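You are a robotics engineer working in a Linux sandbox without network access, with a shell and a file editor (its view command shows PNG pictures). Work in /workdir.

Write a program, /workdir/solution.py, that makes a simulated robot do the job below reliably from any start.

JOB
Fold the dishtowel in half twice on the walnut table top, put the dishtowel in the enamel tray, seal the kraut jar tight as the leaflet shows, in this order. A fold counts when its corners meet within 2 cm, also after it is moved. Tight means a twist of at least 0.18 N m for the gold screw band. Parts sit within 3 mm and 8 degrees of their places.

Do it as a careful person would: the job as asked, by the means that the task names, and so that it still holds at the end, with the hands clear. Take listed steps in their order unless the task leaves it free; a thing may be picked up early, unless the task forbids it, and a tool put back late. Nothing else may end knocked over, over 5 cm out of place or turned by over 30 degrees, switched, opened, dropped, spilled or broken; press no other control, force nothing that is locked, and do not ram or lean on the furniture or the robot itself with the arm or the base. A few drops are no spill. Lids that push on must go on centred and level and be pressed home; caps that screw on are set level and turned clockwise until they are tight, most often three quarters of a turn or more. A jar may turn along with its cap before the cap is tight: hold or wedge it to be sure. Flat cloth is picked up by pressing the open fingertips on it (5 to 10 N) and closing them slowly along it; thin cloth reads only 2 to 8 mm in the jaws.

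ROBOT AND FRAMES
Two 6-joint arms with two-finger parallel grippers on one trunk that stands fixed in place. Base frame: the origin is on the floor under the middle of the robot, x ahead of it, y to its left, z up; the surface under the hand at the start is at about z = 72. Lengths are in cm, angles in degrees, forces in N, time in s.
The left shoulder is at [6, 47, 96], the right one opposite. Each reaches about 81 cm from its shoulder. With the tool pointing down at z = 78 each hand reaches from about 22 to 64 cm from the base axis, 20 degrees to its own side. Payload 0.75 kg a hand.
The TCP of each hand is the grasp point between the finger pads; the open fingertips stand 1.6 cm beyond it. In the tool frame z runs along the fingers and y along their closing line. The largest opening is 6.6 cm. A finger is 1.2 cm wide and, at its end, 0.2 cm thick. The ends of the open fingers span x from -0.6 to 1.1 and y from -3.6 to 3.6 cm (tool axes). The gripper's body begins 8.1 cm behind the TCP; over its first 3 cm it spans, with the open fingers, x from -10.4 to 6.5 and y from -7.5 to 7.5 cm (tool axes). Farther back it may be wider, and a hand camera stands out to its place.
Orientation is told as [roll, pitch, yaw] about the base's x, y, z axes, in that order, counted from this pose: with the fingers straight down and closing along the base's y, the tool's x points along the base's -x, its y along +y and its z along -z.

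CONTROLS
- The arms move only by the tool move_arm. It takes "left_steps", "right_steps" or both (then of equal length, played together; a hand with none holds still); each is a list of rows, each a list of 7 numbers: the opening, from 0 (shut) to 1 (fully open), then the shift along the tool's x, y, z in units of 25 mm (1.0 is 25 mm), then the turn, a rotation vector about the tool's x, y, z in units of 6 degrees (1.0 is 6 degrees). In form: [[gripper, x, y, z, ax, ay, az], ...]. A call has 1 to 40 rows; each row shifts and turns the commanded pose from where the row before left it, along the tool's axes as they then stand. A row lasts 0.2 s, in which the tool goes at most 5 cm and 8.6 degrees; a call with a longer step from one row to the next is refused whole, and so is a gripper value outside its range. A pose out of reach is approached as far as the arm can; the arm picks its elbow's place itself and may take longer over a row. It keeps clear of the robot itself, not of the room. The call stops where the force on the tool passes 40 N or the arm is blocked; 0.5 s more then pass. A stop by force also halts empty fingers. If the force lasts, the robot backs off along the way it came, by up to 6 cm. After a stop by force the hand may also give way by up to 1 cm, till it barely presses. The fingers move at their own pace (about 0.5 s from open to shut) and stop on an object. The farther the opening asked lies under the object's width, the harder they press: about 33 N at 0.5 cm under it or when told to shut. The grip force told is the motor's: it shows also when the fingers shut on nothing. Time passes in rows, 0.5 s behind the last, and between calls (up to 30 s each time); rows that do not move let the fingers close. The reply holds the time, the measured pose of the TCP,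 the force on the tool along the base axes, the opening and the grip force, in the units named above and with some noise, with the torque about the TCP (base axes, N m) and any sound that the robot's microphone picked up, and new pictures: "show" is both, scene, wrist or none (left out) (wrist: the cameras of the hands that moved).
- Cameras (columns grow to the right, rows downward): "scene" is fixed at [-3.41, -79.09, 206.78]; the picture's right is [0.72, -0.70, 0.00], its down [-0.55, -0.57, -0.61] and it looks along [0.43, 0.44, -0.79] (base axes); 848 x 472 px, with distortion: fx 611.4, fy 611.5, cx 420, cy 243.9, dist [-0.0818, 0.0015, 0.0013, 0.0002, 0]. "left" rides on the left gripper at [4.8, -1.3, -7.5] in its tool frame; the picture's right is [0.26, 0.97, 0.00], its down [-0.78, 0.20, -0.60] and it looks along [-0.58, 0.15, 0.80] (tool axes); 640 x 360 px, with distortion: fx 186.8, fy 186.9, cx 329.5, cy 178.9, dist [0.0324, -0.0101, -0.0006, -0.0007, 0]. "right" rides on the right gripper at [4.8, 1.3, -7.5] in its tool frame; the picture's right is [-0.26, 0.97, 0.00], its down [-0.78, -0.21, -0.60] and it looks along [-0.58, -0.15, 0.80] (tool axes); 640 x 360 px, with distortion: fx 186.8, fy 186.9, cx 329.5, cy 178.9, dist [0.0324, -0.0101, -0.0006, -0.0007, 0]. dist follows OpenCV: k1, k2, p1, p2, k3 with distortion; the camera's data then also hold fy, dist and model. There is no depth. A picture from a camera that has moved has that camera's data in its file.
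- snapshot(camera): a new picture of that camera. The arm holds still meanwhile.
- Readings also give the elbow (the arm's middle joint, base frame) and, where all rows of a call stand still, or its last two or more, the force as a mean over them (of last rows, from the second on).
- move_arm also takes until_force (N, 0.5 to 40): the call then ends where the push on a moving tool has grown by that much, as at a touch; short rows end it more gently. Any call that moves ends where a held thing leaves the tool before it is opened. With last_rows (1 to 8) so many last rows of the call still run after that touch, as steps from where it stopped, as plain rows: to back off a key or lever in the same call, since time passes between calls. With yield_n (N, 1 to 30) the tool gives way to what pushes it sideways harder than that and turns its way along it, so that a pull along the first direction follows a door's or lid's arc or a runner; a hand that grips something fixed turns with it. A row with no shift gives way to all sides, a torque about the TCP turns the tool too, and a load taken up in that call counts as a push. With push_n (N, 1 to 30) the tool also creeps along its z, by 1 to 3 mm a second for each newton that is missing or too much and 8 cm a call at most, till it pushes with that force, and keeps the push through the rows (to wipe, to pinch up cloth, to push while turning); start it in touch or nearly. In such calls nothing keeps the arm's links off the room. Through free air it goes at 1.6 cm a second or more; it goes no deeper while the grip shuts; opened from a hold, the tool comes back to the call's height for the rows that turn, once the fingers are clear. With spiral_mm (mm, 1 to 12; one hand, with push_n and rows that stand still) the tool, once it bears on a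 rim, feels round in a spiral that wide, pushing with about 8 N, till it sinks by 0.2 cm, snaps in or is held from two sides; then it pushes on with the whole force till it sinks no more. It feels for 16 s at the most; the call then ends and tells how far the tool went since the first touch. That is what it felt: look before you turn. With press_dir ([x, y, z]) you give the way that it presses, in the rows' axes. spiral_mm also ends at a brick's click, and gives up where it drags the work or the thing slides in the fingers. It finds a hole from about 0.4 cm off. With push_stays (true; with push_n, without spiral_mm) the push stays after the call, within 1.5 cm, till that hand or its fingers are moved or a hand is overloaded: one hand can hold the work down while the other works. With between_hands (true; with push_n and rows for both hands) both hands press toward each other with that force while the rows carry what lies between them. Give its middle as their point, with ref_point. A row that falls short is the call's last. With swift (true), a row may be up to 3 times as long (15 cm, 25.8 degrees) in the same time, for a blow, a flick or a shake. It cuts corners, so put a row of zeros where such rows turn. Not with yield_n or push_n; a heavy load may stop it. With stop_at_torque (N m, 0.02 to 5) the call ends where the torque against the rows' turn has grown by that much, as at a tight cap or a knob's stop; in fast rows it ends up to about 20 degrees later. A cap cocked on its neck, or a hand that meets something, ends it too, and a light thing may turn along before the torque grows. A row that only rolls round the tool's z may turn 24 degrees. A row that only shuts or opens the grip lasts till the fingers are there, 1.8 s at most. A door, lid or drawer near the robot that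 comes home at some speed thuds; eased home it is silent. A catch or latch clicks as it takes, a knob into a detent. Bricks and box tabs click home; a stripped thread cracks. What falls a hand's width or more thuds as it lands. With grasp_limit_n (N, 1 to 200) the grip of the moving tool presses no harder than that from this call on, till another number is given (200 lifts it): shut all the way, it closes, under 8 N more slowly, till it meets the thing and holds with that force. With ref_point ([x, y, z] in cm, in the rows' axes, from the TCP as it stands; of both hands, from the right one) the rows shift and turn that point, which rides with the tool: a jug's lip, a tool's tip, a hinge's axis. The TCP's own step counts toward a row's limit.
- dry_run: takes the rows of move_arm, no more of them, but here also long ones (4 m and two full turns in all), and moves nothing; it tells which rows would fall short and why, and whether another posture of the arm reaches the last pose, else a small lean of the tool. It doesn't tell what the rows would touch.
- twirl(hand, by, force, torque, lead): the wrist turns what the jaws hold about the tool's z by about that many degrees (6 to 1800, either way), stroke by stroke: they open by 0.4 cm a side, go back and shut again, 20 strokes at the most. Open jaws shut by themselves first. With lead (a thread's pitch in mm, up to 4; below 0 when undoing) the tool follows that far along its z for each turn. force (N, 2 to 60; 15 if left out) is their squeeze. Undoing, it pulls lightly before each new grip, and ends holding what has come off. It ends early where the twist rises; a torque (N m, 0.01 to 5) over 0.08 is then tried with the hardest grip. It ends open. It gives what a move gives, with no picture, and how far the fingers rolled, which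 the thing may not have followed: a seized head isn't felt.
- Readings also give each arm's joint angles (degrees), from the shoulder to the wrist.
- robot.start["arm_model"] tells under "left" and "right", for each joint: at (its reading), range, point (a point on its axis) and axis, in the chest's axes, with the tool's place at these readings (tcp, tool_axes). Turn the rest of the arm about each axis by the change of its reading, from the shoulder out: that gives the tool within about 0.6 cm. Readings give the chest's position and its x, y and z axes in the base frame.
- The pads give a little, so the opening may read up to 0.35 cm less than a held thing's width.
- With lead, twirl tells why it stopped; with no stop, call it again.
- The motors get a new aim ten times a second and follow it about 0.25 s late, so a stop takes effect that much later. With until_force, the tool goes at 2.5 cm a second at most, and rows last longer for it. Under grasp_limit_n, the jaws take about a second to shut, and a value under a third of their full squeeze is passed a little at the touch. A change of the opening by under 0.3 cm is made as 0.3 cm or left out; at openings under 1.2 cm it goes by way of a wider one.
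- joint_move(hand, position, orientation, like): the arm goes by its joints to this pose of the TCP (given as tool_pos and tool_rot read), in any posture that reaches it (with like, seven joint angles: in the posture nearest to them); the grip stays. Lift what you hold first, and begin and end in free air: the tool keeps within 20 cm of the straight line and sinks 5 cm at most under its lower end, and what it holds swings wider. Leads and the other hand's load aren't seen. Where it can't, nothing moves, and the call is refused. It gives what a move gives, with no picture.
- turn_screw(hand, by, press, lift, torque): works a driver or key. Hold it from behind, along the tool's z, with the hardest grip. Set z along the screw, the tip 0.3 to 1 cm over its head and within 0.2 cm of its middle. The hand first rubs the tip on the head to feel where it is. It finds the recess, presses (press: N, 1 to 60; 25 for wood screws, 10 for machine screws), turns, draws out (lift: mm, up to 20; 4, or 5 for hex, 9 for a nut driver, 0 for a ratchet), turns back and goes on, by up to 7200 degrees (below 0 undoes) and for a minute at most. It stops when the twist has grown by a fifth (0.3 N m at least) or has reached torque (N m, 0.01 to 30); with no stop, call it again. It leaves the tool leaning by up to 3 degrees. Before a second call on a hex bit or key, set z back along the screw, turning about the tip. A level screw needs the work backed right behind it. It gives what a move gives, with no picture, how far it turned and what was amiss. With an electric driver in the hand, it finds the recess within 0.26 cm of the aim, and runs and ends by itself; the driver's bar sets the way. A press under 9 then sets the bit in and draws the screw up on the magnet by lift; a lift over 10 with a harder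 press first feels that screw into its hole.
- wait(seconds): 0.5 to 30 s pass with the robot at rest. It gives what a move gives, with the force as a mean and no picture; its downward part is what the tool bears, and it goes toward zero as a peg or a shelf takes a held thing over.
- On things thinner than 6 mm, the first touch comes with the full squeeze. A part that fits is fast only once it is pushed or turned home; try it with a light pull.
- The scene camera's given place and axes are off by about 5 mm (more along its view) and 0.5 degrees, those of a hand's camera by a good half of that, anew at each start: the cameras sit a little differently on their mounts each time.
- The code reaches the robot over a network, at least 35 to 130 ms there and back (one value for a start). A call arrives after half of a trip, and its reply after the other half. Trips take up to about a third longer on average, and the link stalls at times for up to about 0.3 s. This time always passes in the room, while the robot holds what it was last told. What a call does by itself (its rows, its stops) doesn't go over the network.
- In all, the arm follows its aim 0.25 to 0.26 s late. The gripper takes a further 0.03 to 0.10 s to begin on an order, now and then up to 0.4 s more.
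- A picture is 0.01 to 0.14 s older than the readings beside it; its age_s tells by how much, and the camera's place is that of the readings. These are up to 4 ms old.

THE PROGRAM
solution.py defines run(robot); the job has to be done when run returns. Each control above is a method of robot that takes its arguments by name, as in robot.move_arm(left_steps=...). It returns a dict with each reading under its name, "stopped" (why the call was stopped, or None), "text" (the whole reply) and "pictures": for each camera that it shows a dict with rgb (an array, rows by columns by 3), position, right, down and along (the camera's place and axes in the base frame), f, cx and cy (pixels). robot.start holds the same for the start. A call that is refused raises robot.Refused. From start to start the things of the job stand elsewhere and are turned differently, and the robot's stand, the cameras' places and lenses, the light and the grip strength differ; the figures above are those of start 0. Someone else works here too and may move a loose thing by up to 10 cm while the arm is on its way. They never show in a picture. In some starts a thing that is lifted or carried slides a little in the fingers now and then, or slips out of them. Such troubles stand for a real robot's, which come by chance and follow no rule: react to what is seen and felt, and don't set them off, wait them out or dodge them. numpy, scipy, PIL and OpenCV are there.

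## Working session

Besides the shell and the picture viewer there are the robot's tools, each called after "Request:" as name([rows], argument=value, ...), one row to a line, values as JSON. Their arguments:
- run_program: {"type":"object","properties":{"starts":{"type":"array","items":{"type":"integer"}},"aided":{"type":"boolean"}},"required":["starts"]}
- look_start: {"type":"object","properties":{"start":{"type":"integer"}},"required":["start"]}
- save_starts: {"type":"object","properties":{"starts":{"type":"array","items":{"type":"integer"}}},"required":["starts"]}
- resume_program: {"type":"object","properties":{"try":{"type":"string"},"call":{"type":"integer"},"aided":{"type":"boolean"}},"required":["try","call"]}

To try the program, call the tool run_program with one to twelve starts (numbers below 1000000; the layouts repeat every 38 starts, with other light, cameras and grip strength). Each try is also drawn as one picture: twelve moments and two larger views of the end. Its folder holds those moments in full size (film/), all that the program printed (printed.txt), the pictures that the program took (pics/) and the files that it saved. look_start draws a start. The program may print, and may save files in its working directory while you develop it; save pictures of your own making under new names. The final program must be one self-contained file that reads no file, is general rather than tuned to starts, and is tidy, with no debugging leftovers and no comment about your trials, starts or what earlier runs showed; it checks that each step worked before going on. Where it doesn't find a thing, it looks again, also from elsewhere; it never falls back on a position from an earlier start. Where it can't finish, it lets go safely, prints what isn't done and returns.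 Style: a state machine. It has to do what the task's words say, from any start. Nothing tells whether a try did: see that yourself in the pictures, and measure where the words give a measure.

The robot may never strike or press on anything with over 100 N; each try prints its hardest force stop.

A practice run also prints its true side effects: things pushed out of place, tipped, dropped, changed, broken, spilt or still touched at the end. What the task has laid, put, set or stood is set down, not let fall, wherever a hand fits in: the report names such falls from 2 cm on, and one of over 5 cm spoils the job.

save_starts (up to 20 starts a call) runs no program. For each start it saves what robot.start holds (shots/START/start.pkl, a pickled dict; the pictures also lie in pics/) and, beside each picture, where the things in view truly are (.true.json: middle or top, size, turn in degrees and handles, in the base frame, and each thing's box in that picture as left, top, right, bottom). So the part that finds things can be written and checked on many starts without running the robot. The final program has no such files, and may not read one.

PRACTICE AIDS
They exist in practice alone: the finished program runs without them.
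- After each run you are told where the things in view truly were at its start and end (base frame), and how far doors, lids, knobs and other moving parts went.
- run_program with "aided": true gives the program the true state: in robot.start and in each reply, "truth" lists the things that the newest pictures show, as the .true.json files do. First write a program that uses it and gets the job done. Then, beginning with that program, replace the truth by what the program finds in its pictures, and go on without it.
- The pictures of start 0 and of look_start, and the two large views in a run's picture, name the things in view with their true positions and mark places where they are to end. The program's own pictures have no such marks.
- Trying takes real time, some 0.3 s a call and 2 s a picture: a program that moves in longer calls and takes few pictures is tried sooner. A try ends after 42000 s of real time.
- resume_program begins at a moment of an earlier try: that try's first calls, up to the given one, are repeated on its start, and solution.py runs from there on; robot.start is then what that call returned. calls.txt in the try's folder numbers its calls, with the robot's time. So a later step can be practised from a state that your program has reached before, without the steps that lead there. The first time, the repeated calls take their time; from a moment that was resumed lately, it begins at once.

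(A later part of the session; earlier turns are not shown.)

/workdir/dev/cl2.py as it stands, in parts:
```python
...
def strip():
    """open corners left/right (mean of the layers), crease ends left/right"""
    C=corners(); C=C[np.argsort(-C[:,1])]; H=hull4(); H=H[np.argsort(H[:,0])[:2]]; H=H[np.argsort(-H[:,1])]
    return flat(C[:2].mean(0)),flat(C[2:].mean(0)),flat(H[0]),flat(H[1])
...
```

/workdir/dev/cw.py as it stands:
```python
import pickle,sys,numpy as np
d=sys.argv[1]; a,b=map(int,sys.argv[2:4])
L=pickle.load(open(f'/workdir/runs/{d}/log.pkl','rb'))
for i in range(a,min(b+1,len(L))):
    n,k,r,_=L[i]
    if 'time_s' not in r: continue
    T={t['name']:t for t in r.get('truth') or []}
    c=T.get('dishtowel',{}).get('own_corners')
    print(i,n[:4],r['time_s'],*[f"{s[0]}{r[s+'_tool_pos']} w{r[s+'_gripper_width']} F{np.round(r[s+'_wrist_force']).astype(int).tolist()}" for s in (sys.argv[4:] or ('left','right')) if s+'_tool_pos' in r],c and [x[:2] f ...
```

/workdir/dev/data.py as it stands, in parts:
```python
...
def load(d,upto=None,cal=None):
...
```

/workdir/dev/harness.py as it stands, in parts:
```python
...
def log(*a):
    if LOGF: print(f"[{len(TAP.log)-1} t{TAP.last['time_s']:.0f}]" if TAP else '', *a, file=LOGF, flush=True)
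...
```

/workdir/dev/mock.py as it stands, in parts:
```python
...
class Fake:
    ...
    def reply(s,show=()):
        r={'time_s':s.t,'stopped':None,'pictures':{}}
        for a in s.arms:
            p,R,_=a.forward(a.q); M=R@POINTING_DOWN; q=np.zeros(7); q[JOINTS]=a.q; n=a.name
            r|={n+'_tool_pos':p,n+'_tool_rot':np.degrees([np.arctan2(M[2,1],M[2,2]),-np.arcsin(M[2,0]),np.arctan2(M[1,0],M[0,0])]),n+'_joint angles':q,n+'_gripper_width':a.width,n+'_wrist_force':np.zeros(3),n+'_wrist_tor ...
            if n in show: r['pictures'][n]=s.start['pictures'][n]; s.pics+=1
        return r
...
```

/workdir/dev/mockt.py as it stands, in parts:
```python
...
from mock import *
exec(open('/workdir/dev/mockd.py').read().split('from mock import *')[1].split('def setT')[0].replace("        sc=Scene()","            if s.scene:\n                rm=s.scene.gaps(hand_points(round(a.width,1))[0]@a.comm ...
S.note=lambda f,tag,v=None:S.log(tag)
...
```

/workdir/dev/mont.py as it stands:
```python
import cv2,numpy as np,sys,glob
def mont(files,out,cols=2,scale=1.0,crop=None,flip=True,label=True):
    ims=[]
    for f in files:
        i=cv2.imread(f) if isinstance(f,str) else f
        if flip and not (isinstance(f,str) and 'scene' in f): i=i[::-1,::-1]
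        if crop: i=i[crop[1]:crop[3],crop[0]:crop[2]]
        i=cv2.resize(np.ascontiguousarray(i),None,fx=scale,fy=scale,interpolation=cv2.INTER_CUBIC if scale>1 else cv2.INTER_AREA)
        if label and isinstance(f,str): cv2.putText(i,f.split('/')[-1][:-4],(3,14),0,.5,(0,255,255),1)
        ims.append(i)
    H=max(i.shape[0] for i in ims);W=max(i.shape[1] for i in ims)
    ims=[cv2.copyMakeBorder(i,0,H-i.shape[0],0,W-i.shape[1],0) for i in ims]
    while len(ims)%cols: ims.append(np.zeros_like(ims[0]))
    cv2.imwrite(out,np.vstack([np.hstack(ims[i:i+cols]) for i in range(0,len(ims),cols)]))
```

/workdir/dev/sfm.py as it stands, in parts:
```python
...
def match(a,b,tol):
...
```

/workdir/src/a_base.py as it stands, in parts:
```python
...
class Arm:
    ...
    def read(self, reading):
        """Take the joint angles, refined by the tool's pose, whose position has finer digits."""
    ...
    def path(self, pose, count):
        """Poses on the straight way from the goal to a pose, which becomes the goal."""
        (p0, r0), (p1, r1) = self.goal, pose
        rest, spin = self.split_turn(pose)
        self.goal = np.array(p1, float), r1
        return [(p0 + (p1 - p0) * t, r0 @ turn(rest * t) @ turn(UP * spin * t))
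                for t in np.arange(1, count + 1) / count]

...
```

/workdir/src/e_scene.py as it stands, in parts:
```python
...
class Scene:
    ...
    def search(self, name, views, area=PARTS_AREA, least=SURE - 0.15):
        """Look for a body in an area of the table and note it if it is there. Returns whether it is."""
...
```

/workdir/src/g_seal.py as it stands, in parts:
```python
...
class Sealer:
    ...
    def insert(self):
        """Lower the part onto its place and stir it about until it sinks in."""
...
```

```bash
cd /workdir; cat > dev/tl.py <<'E'
import sys,re,glob
run=sys.argv[1]; tags=sys.argv[2].split(',')
for d in sorted(glob.glob(f'/workdir/runs/{run}_start*'),key=lambda d:int(d.split('start')[1].split('_')[0])):
    L=open(d+'/log.txt').read().split('\n'); print('==',d.split('start')[1],L[0].split('] ',1)[-1])
    for l in L[1:]:
        m=re.match(r'\[(\d+) t\d+\] +(\S+)(.*)',l)
        if 'Trouble:' in l or 'Error' in l: print('  ',l[:110])
        elif m and (m[2] in tags or m[2] in('STOP','SHORT','PERCEPTION')):
            r=re.sub(r',0\.[0-3]\)',')',m[3]); r=re.sub(r' top .* w ',' w',r); r=re.sub(r'REL|c\d|\+|\(the readings.*','',r); r=re.sub(r'z \[(0\.\d,? ?)*\] ','',r)
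            print(m[1],m[2][:4],r[:110].strip())
E
python3 dev/tl.py 031 laid,slid,dragged,left,landed,packet,taken,down
```

```text
== 0 (40, 2.4, 7, 0, 'rim', -1, 0)
17 laid [9.1 0.8] (20.3,7.5) (14.7,0.3) (-19.8,7.4) (-19.0,7.4)
25 slid [8.9 0.6] (20.4,7.2) (14.7,0.3) (-19.2,8.2) (-18.6,8.1)
31 drag (2.3,2.8) (-2.2,-2.8) (-31.8,3.5) (-29.6,3.7) max 37.2 z [0.1, 0.1, 15.1, 15.9] w0.26
31 left corner err 1.4 2.87 heading 91.6
36 land (3.2,3.0) (-3.2,-3.0) (1.1,2.1) (0.9,1.9) max 8.8 z [0.1, 0.0, 1.2, 0.7] w0.26
40 pack (3.1,3.1) (-3.1,-3.1) (1.0,2.3) (0.9,2.2) max 8.8 w6.6
47 take (3.5,2.5) (-3.5,-2.5) (-0.1,2.4) (0.4,2.2) max 8.6 w0.45
54 down (1.3,-2.1) (-1.3,2.1) (-4.6,-0.9) (-3.0,-0.1) max 6.0 z [0.5, 3.4, 0.5, 0.5] w0.32
58 pack (1.2,-2.0) (-1.2,2.0) (-4.8,-0.6) (-3.0,0.1) max 6.1 z [0.5, 3.4, 0.5, 0.5] w6.6
== 2 (40, 1.8, 7, 0, 'low', 1, 0)
17 laid [1.7 1.4] (21.1,7.6) (19.4,7.4) (-19.8,5.8) (-18.8,6.6)
25 slid [1.6 0.8] (20.9,7.3) (19.2,7.1) (-18.8,7.8) (-18.1,7.9)
31 drag (0.8,0.1) (-0.8,-0.1) (-34.3,0.1) (-33.9,-0.0) max 38.0 z [0.1, 0.1, 14.6, 14.5] w0.24
31 left corner err -0.14 0.64 heading 90.3
36 land (0.8,0.1) (-0.8,-0.0) (-0.1,-0.4) (-0.2,-0.3) max 1.6 z [0.1, 0.1, 1.1, 0.8] w0.24
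40 pack (0.8,0.1) (-0.8,-0.1) (0.0,-0.2) (-0.1,-0.1) max 1.6 w6.6
45 pack (0.9,0.1) (-0.9,-0.1) (-0.1,-0.2) (-0.1,-0.1) max 1.7 w6.6
53 take (0.8,0.0) (-0.8,-0.0) (-0.8,-0.2) (-0.6,-0.1) max 1.6 w0.81
57 down (0.6,0.0) (-0.6,-0.0) (-1.1,-0.3) (-1.0,-0.2) max 1.8 z [0.6, 0.5, 1.0, 0.8] w0.78
61 pack (0.6,0.0) (-0.6,-0.0) (-1.1,-0.2) (-1.0,-0.2) max 1.8 z [0.6, 0.5, 1.0, 0.8] w6.57
== 3 (33, 2.4, 7, 0, 'low', 1, 1.5)
17 laid [1.8 0.7] (20.7,7.2) (18.9,7.0) (-20.2,6.6) (-19.6,6.9)
25 slid [1.5 0.7] (20.4,7.0) (18.9,6.7) (-16.8,11.1) (-16.3,10.7)
31 drag (0.7,0.1) (-0.7,-0.1) (-39.2,-0.7) (-38.3,-0.1) max 40.3 z [0.1, 0.1, 5.7, 5.2] w0.19
31 left corner err 0.61 0.35 heading 85.9
36 land (0.8,0.0) (-0.8,-0.1) (-5.5,-0.3) (-6.0,-5.3) max 8.5 w0.19
40 pack (0.7,0.1) (-0.7,-0.1) (-5.5,-0.4) (-5.7,-5.5) max 8.5 w6.58
45 pack (0.7,0.1) (-0.7,-0.1) (-5.2,-0.7) (-5.0,-6.1) max 8.5 w6.58
52 take (0.7,0.1) (-0.7,-0.1) (-5.2,-0.6) (-5.2,-6.0) max 8.6 w0.37
56 down (0.4,0.2) (-0.4,-0.2) (-5.1,0.2) (-5.6,-6.0) max 8.7 w0.4
60 pack (0.4,0.2) (-0.4,-0.2) (-5.1,0.2) (-5.5,-6.1) max 8.7 w6.59
== 4 (40, 2.4, 6, 0, 'low', 1, 1.5)
16 laid [2.2 0.7] (21.0,7.2) (18.8,7.3) (-19.9,6.9) (-19.2,7.0)
24 slid [1.8 0.6] (20.6,7.2) (18.8,7.0) (-19.3,7.9) (-18.9,7.5)
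30 drag (0.8,0.1) (-0.8,-0.1) (-35.7,-1.4) (-33.4,-0.3) max 39.0 z [0.1, 0.1, 13.8, 15.3] w0.25
30 left corner err 0.26 0.15 heading 90.4
35 land (0.8,0.1) (-0.9,-0.1) (-0.2,-0.7) (-0.3,-0.9) max 1.7 w0.25
39 pack (0.8,0.1) (-0.8,-0.1) (-0.2,-0.2) (-0.2,-0.6) max 1.6 w6.55
44 pack (0.8,0.1) (-0.8,-0.0) (-0.2,-0.2) (-0.2,-0.5) max 1.6 w6.55
50 take (0.8,0.1) (-0.8,-0.1) (-0.6,-0.2) (-0.2,-0.6) max 1.6 w0.34
54 down (0.6,0.2) (-0.6,-0.2) (-1.2,0.2) (-0.6,-0.4) max 1.8 z [0.6, 0.5, 1.0, 0.9] w0.36
58 pack (0.6,0.2) (-0.6,-0.2) (-1.2,0.3) (-0.5,-0.4) max 1.8 z [0.6, 0.5, 1.0, 0.9] w6.59
== 5 (33, 1.8, 7, 12, 'rim', 1, 1.5)
16 laid [1.7 0.9] (21.4,6.8) (19.7,6.5) (-19.4,6.8) (-18.5,6.9)
24 slid [1.6 0.6] (21.2,6.7) (19.6,6.3) (-19.2,7.1) (-18.6,7.1)
30 drag (0.6,0.2) (-0.7,-0.2) (-34.5,-0.7) (-32.2,0.1) max 38.1 z [0.2, 0.1, 14.8, 16.0] w0.24
30 left corner err -0.16 0.94 heading 91.2
35 land (0.7,0.3) (-0.7,-0.3) (0.1,-0.4) (0.0,-0.5) max 1.5 z [0.2, 0.1, 1.1, 0.8] w0.24
39 pack (0.6,0.2) (-0.6,-0.2) (0.2,-0.2) (0.1,-0.3) max 1.4 w6.6
46 take (0.6,0.3) (-0.6,-0.3) (-0.8,0.0) (-0.0,-0.3) max 1.5 w0.68
53 down (0.4,0.3) (-0.4,-0.3) (-0.3,0.1) (-0.0,-0.4) max 1.1 z [0.7, 0.5, 1.0, 0.9] w0.32
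57 pack (0.5,0.3) (-0.5,-0.3) (-0.2,0.1) (0.0,-0.4) max 1.2 z [0.7, 0.5, 1.0, 0.9] w6.58
== 6 (45, 2.4, 7, 0, 'low', 1, 0)
17 laid [2.1 1.3] (21.2,7.6) (19.1,7.6) (-19.9,6.8) (-18.8,7.5)
25 slid [1.8 1.1] (20.8,7.5) (19.0,7.4) (-16.0,11.6) (-14.9,11.7)
31 drag (0.9,0.0) (-0.9,-0.0) (-38.1,0.6) (-37.3,1.3) max 39.8 z [0.1, 0.1, 7.9, 7.9] w0.25
31 left corner err -0.04 0.17 heading 83.6
36 land (0.9,0.0) (-0.9,-0.0) (-2.5,4.0) (-6.2,-5.4) max 10.1 w0.28
40 pack (0.9,0.1) (-0.9,-0.1) (-2.9,3.7) (-5.6,-6.1) max 10.2 w6.58
45 pack (0.9,0.0) (-0.9,-0.0) (-2.5,4.0) (-5.9,-5.6) max 10.2 w6.58
51 take (0.9,-0.0) (-0.9,0.0) (-3.4,3.8) (-6.1,-5.5) max 9.7 w0.68
55 down (0.5,-0.3) (-0.5,0.3) (-2.7,4.4) (-6.3,-4.8) max 9.8 z [2.4, 0.6, 0.5, 0.7] w0.4
59 pack (0.3,-0.1) (-0.3,0.1) (-2.6,4.2) (-6.0,-5.1) max 9.9 z [2.4, 0.6, 0.5, 0.7] w6.6
== 7 (40, 2.4, 7.5, 0, 'floor', -1, 0)
17 laid [1.5 0.8] (21.4,7.0) (20.0,6.5) (-19.6,7.4) (-18.8,7.4)
25 slid [1.4 0.8] (21.3,7.0) (20.0,6.4) (-19.6,7.4) (-18.8,7.3)
31 drag (0.5,0.4) (-0.5,-0.4) (-34.8,-0.8) (-33.4,-0.5) max 38.2 z [0.3, 0.1, 14.8, 15.0] w0.23
31 left corner err -0.05 0.59 heading 93.5
36 land (0.5,0.3) (-0.5,-0.3) (0.2,-0.7) (-0.1,-0.8) max 1.5 z [0.2, 0.1, 1.3, 0.9] w0.23
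40 pack (0.6,0.3) (-0.6,-0.3) (0.1,-0.5) (-0.2,-0.5) max 1.3 w6.59
45 pack (0.5,0.3) (-0.5,-0.3) (0.1,-0.5) (-0.1,-0.5) max 1.2 w6.59
49 STOP stopped in row 4 (right hand): the force on the tool passed its limit at 57 N
52 take (0.5,0.3) (-0.5,-0.3) (-1.1,-0.1) (-0.4,-0.5) max 1.7 w0.97
59 down (3.8,1.4) (-3.8,-1.4) (-9.8,5.9) (-4.4,9.1) max 14.9 z [4.3, 0.5, 0.5, 0.5] w0.31
63 pack (3.8,1.6) (-3.8,-1.6) (-10.1,5.7) (-4.6,9.0) max 14.9 z [3.8, 0.5, 0.5, 0.5] w6.59
63 PERC fitted an edge of the towel is not where it should be
== 8 (45, 1.8, 6.5, 0, 'rim', -1, 1.5)
12 STOP stopped in row 7 (left hand): the held thing left the tool; the commanded pose is now the measured one
21 laid [6.2 5.9] (20.7,4.4) (16.5,8.9) (-23.2,3.1) (-19.2,7.4)
29 slid [6.2 5.1] (20.6,4.4) (16.4,8.9) (-19.9,8.9) (-15.4,11.3,-0.1)
35 drag (2.0,-2.4) (-2.1,2.3) (-36.3,-0.9) (-35.3,0.8) max 40.8 z [0.1, 0.1, 13.8, 9.8] w0.24
35 left corner err 2.73 1.65 heading 86.9
40 land (2.0,-2.4) (-2.0,2.4) (1.9,2.3) (-3.2,-1.3) max 6.3 z [0.1, 0.1, 1.1, 0.3] w0.24
44 pack (2.0,-2.3) (-2.0,2.3) (1.3,3.0) (-3.2,-1.4) max 6.3 w6.6
50 STOP stopped in row 4 (right hand): the force on the tool passed its limit at 56 N
53 take (2.1,-2.4) (-2.1,2.4) (0.5,3.0) (-3.5,-1.3) max 6.2 w0.44
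60 down (1.4,2.1) (-1.4,-2.1) (-0.9,-4.1) (-3.1,-4.7) max 8.1 w0.34
64 pack (1.3,2.1) (-1.3,-2.1) (-0.9,-4.0) (-3.0,-4.7) max 8.1 w6.6
== 11 (40, 2.4, 7, 0, 'floor', -1, 1.5)
15 laid [1.6 1. ] (21.3,6.9) (19.7,6.5) (-19.6,7.3) (-18.7,7.7)
23 slid [1.6 0.7] (21.1,6.7) (19.6,6.3) (-19.2,8.1) (-18.5,8.2)
29 drag (0.6,0.2) (-0.7,-0.2) (-34.5,0.7) (-33.5,1.0) max 38.1 z [0.2, 0.1, 14.7, 15.0] w0.24
29 left corner err -0.13 0.29 heading 89.6
34 land (0.7,0.2) (-0.7,-0.2) (-0.5,-0.1) (-0.6,-0.2) max 1.6 z [0.2, 0.1, 1.2, 0.8] w0.24
38 pack (0.7,0.2) (-0.7,-0.2) (-0.4,-0.0) (-0.6,-0.0) max 1.5 w6.6
46 take (0.7,0.3) (-0.7,-0.3) (-1.2,0.3) (-1.3,0.3) max 2.0 w0.46
53 down (0.2,-0.8) (-0.2,0.8) (-4.2,-2.4) (-3.2,-2.3) max 5.1 w0.36
57 pack (0.2,-0.8) (-0.2,0.8) (-4.0,-2.5) (-3.0,-2.3) max 5.0 w6.6
== 13 (40, 2.4, 7, 0, 'low', 1, 1.5)
16 laid [2.1 0.7] (21.0,7.4) (18.9,7.3) (-19.6,7.4) (-19.0,7.6)
24 slid [1.8 0.6] (20.9,6.8) (19.1,6.6) (-17.3,10.7) (-16.7,10.6)
30 drag (0.8,0.1) (-0.8,-0.1) (-36.9,-0.2) (-35.6,0.0) max 39.3 z [0.1, 0.1, 11.0, 11.3] w0.25
30 left corner err 0.14 0.07 heading 96.8
35 land (0.8,0.1) (-0.8,-0.1) (-1.6,1.9) (-2.0,-2.2) max 4.2 w0.25
39 pack (0.8,0.2) (-0.8,-0.2) (-1.8,1.8) (-1.9,-2.4) max 4.2 w6.59
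44 pack (0.8,0.2) (-0.8,-0.2) (-1.8,1.5) (-1.9,-2.3) max 3.8 w6.59
51 take (0.8,0.1) (-0.8,-0.1) (-1.9,1.6) (-1.9,-2.2) max 3.8 w1.05
55 down (0.3,0.1) (-0.3,-0.1) (-2.7,2.6) (-2.5,-1.4) max 4.4 z [2.3, 0.5, 0.5, 0.9] w1.05
59 pack (0.3,0.1) (-0.3,-0.1) (-2.8,2.5) (-2.5,-1.5) max 4.2 z [2.2, 0.5, 0.5, 0.9] w6.59
== 14 (40, 2.4, 7, 12, 'rim', 1, 0)
17 laid [1.2 1.3] (21.2,6.6) (20.2,5.9) (-19.9,6.8) (-18.8,7.4)
25 slid [1.2 1.4] (21.0,6.3) (20.0,5.7) (-16.4,11.4) (-15.0,11.6)
31 drag (0.5,0.3) (-0.5,-0.3) (-38.2,3.6) (-37.6,3.6) max 39.7 z [0.3, 0.1, 7.8, 7.1] w0.18
31 left corner err 0.01 0.71 heading 88.2
36 land (0.5,0.3) (-0.5,-0.3) (-7.1,0.2) (-5.9,-2.4) max 7.6 w0.18
40 pack (0.5,0.3) (-0.5,-0.3) (-7.1,0.2) (-5.9,-2.5) max 7.6 w6.59
49 take (0.6,0.2) (-0.6,-0.2) (-6.6,1.2) (-6.4,-1.6) max 7.3 w0.32
56 down (0.2,0.4) (-0.2,-0.4) (-3.4,2.2) (-5.4,-2.7) max 6.3 w0.32
60 pack (0.2,0.4) (-0.2,-0.4) (-3.4,2.5) (-5.4,-2.5) max 6.3 w6.59
== 44 (40, 1.8, 6, 0, 'rim', -1, 0)
16 laid [1.6 1.4] (21.4,7.3) (20.0,6.5) (-19.7,6.6) (-18.5,7.4)
24 slid [1.6 1. ] (21.2,7.3) (19.8,6.5) (-19.2,7.6) (-18.3,7.9,0.4)
30 drag (0.6,0.4) (-0.6,-0.4) (-33.6,-0.5) (-33.4,-0.4) max 37.5 z [0.2, 0.1, 15.6, 15.5] w0.26
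30 left corner err -0.28 0.68 heading 92.8
35 land (0.7,0.4) (-0.7,-0.4) (-1.8,-0.3) (-0.2,-0.2) max 4.1 z [0.1, 0.1, 3.3, 1.2] w0.26
39 pack (0.6,0.4) (-0.6,-0.4) (0.1,-0.0) (-0.1,0.2) max 1.4 w6.59
44 pack (0.6,0.5) (-0.6,-0.5) (0.0,0.1) (-0.1,0.2) max 1.6 w6.59
51 take (0.6,0.4) (-0.6,-0.4) (-0.8,0.3) (-0.3,0.3) max 1.5 w0.35
58 down (0.1,-0.9) (-0.1,0.9) (-1.4,0.9) (-0.8,1.1) max 2.3 z [0.6, 1.0, 0.5, 0.7] w0.46
62 pack (0.1,-0.9) (-0.1,0.9) (-1.3,0.9) (-0.6,1.1) max 2.3 z [0.6, 1.0, 0.5, 0.7] w6.58
```

```bash
cd /workdir
cat > dev/pk.py <<'E'
# pk.py RUN TAG[:side] starts... -> v/a.png : the picture taken at a logged tag
import sys,re,pickle; sys.path.insert(0,'/workdir/dev')
from mont import *
run,cols,sc=sys.argv[1],int(sys.argv[2]),float(sys.argv[3]); ims=[]
for s in sys.argv[5:]:
    d=f'/workdir/runs/{run}_start{s}'; L=pickle.load(open(d+'/log.pkl','rb')); T=open(d+'/log.txt').read()
    for tag in sys.argv[4].split(','):
        tag,side=tag.split(':'); m=re.search(r'\[(\d+) t\d+\] '+tag,T)
        if not m: continue
        i=int(m[1])
        while side not in (L[i][2].get('pictures') or {}): i-=1
        im=np.ascontiguousarray(L[i][2]['pictures'][side]['rgb'][::-1,::-1,::-1]); cv2.putText(im,f'{s} {tag} {i}',(3,20),0,.7,(0,255,255),2); ims.append(im)
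mont(ims,'/workdir/v/a.png',cols,sc,flip=False)
E
python3 dev/pk.py 031 3 0.75 slid:right 3 6 13 14 7 5 4 2 11; python3 dev/cw.py 031_start0 9 15 left| cut -c1-150;  python3 dev/cw.py 031_start8 9 19 left| cut -c1-170
```

```text
9 move 20.9 l[51.17, 9.48, 76.36] w6.0 F[-14, 10, -1] [[35.7, 15.8], [35.7, -24.4], [65.5, -25.4], [65.4, 14.9]] 
10 move 23.0 l[51.13, 9.57, 73.48] w6.0 F[14, -10, 14] [[35.8, 15.8], [35.7, -24.4], [65.5, -25.4], [65.4, 14.9]] 
11 move 30.4 l[50.92, 9.47, 73.45] w0.46 F[3, -3, 15] [[38.5, 15.9], [38.1, -24.4], [63.1, -25.4], [62.6, 14.8]] 
12 move 32.4 l[51.1, 9.48, 74.75] w0.2 F[7, -6, -8] [[38.9, 16.1], [37.8, -24.2], [63.0, -25.5], [63.1, 14.7]] 
13 move 34.7 l[51.28, 9.72, 88.51] w0.2 F[-4, 0, -7] [[51.8, 15.6], [49.5, -23.7], [50.8, -25.1], [53.3, 12.8]] 
14 move 38.7 l[27.35, 8.69, 88.25] w0.2 F[9, -16, -1] [[25.7, 14.2], [25.0, -25.6], [26.4, -26.6], [26.8, 11.7]] 
15 move 42.3 l[43.41, 8.1, 74.12] w0.2 F[-13, 11, 4] [[30.9, 13.5], [31.1, -25.8], [31.1, -26.6], [38.2, 7.9]] 
9 move 20.1 l[50.26, 4.23, 76.18] w6.0 F[-12, 10, -1] [[34.2, 10.0], [34.0, -30.2], [63.7, -31.4], [63.9, 8.9]] 
10 move 22.3 l[50.44, 4.28, 73.64] w5.93 F[1, 0, 15] [[34.3, 10.0], [34.0, -30.2], [63.7, -31.4], [63.8, 8.9]] 
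11 move 29.5 l[49.87, 4.02, 73.53] w0.09 F[4, -5, 19] [[36.4, 9.6], [36.8, -30.7], [59.8, -33.1], [65.9, 6.7]] 
12 move 31.8 l[50.26, 4.23, 74.63] w0.0 F[-12, 9, 0] [[37.3, 9.8], [36.1, -30.4], [57.9, -33.8], [66.7, 5.3]] stopped in row 7 (left hand): the held t
13 move 33.1 l[50.25, 4.23, 74.62] w5.97 F[4, -5, 1] [[37.3, 9.8], [36.2, -30.4], [57.9, -33.8], [66.7, 5.3]] 
14 move 35.3 l[50.2, 4.5, 73.58] w5.88 F[16, -16, 21] [[37.2, 9.8], [36.2, -30.4], [57.9, -33.8], [66.7, 5.3]] 
15 move 42.7 l[49.68, 4.55, 73.56] w0.44 F[5, -6, 24] [[40.5, 11.2], [35.9, -28.6], [58.5, -32.8], [63.0, 7.0]] 
16 move 44.9 l[50.36, 4.19, 75.13] w0.2 F[11, -10, -8] [[41.7, 11.1], [35.8, -28.6], [58.3, -33.3], [64.5, 6.2]] 
17 move 47.3 l[50.45, 4.67, 88.68] w0.2 F[-3, 1, -8] [[49.4, 10.0], [49.7, -29.7], [49.9, -33.7], [51.1, 5.9]] 
18 move 51.5 l[22.78, 5.96, 88.37] w0.2 F[8, -13, -2] [[21.5, 11.4], [21.7, -28.2], [22.7, -32.3], [22.1, 7.4]] 
19 move 55.4 l[39.53, 5.84, 74.36] w0.2 F[-11, 11, 4] [[29.6, 11.0], [26.6, -28.8], [30.8, -32.9], [25.1, 6.8]] 
```

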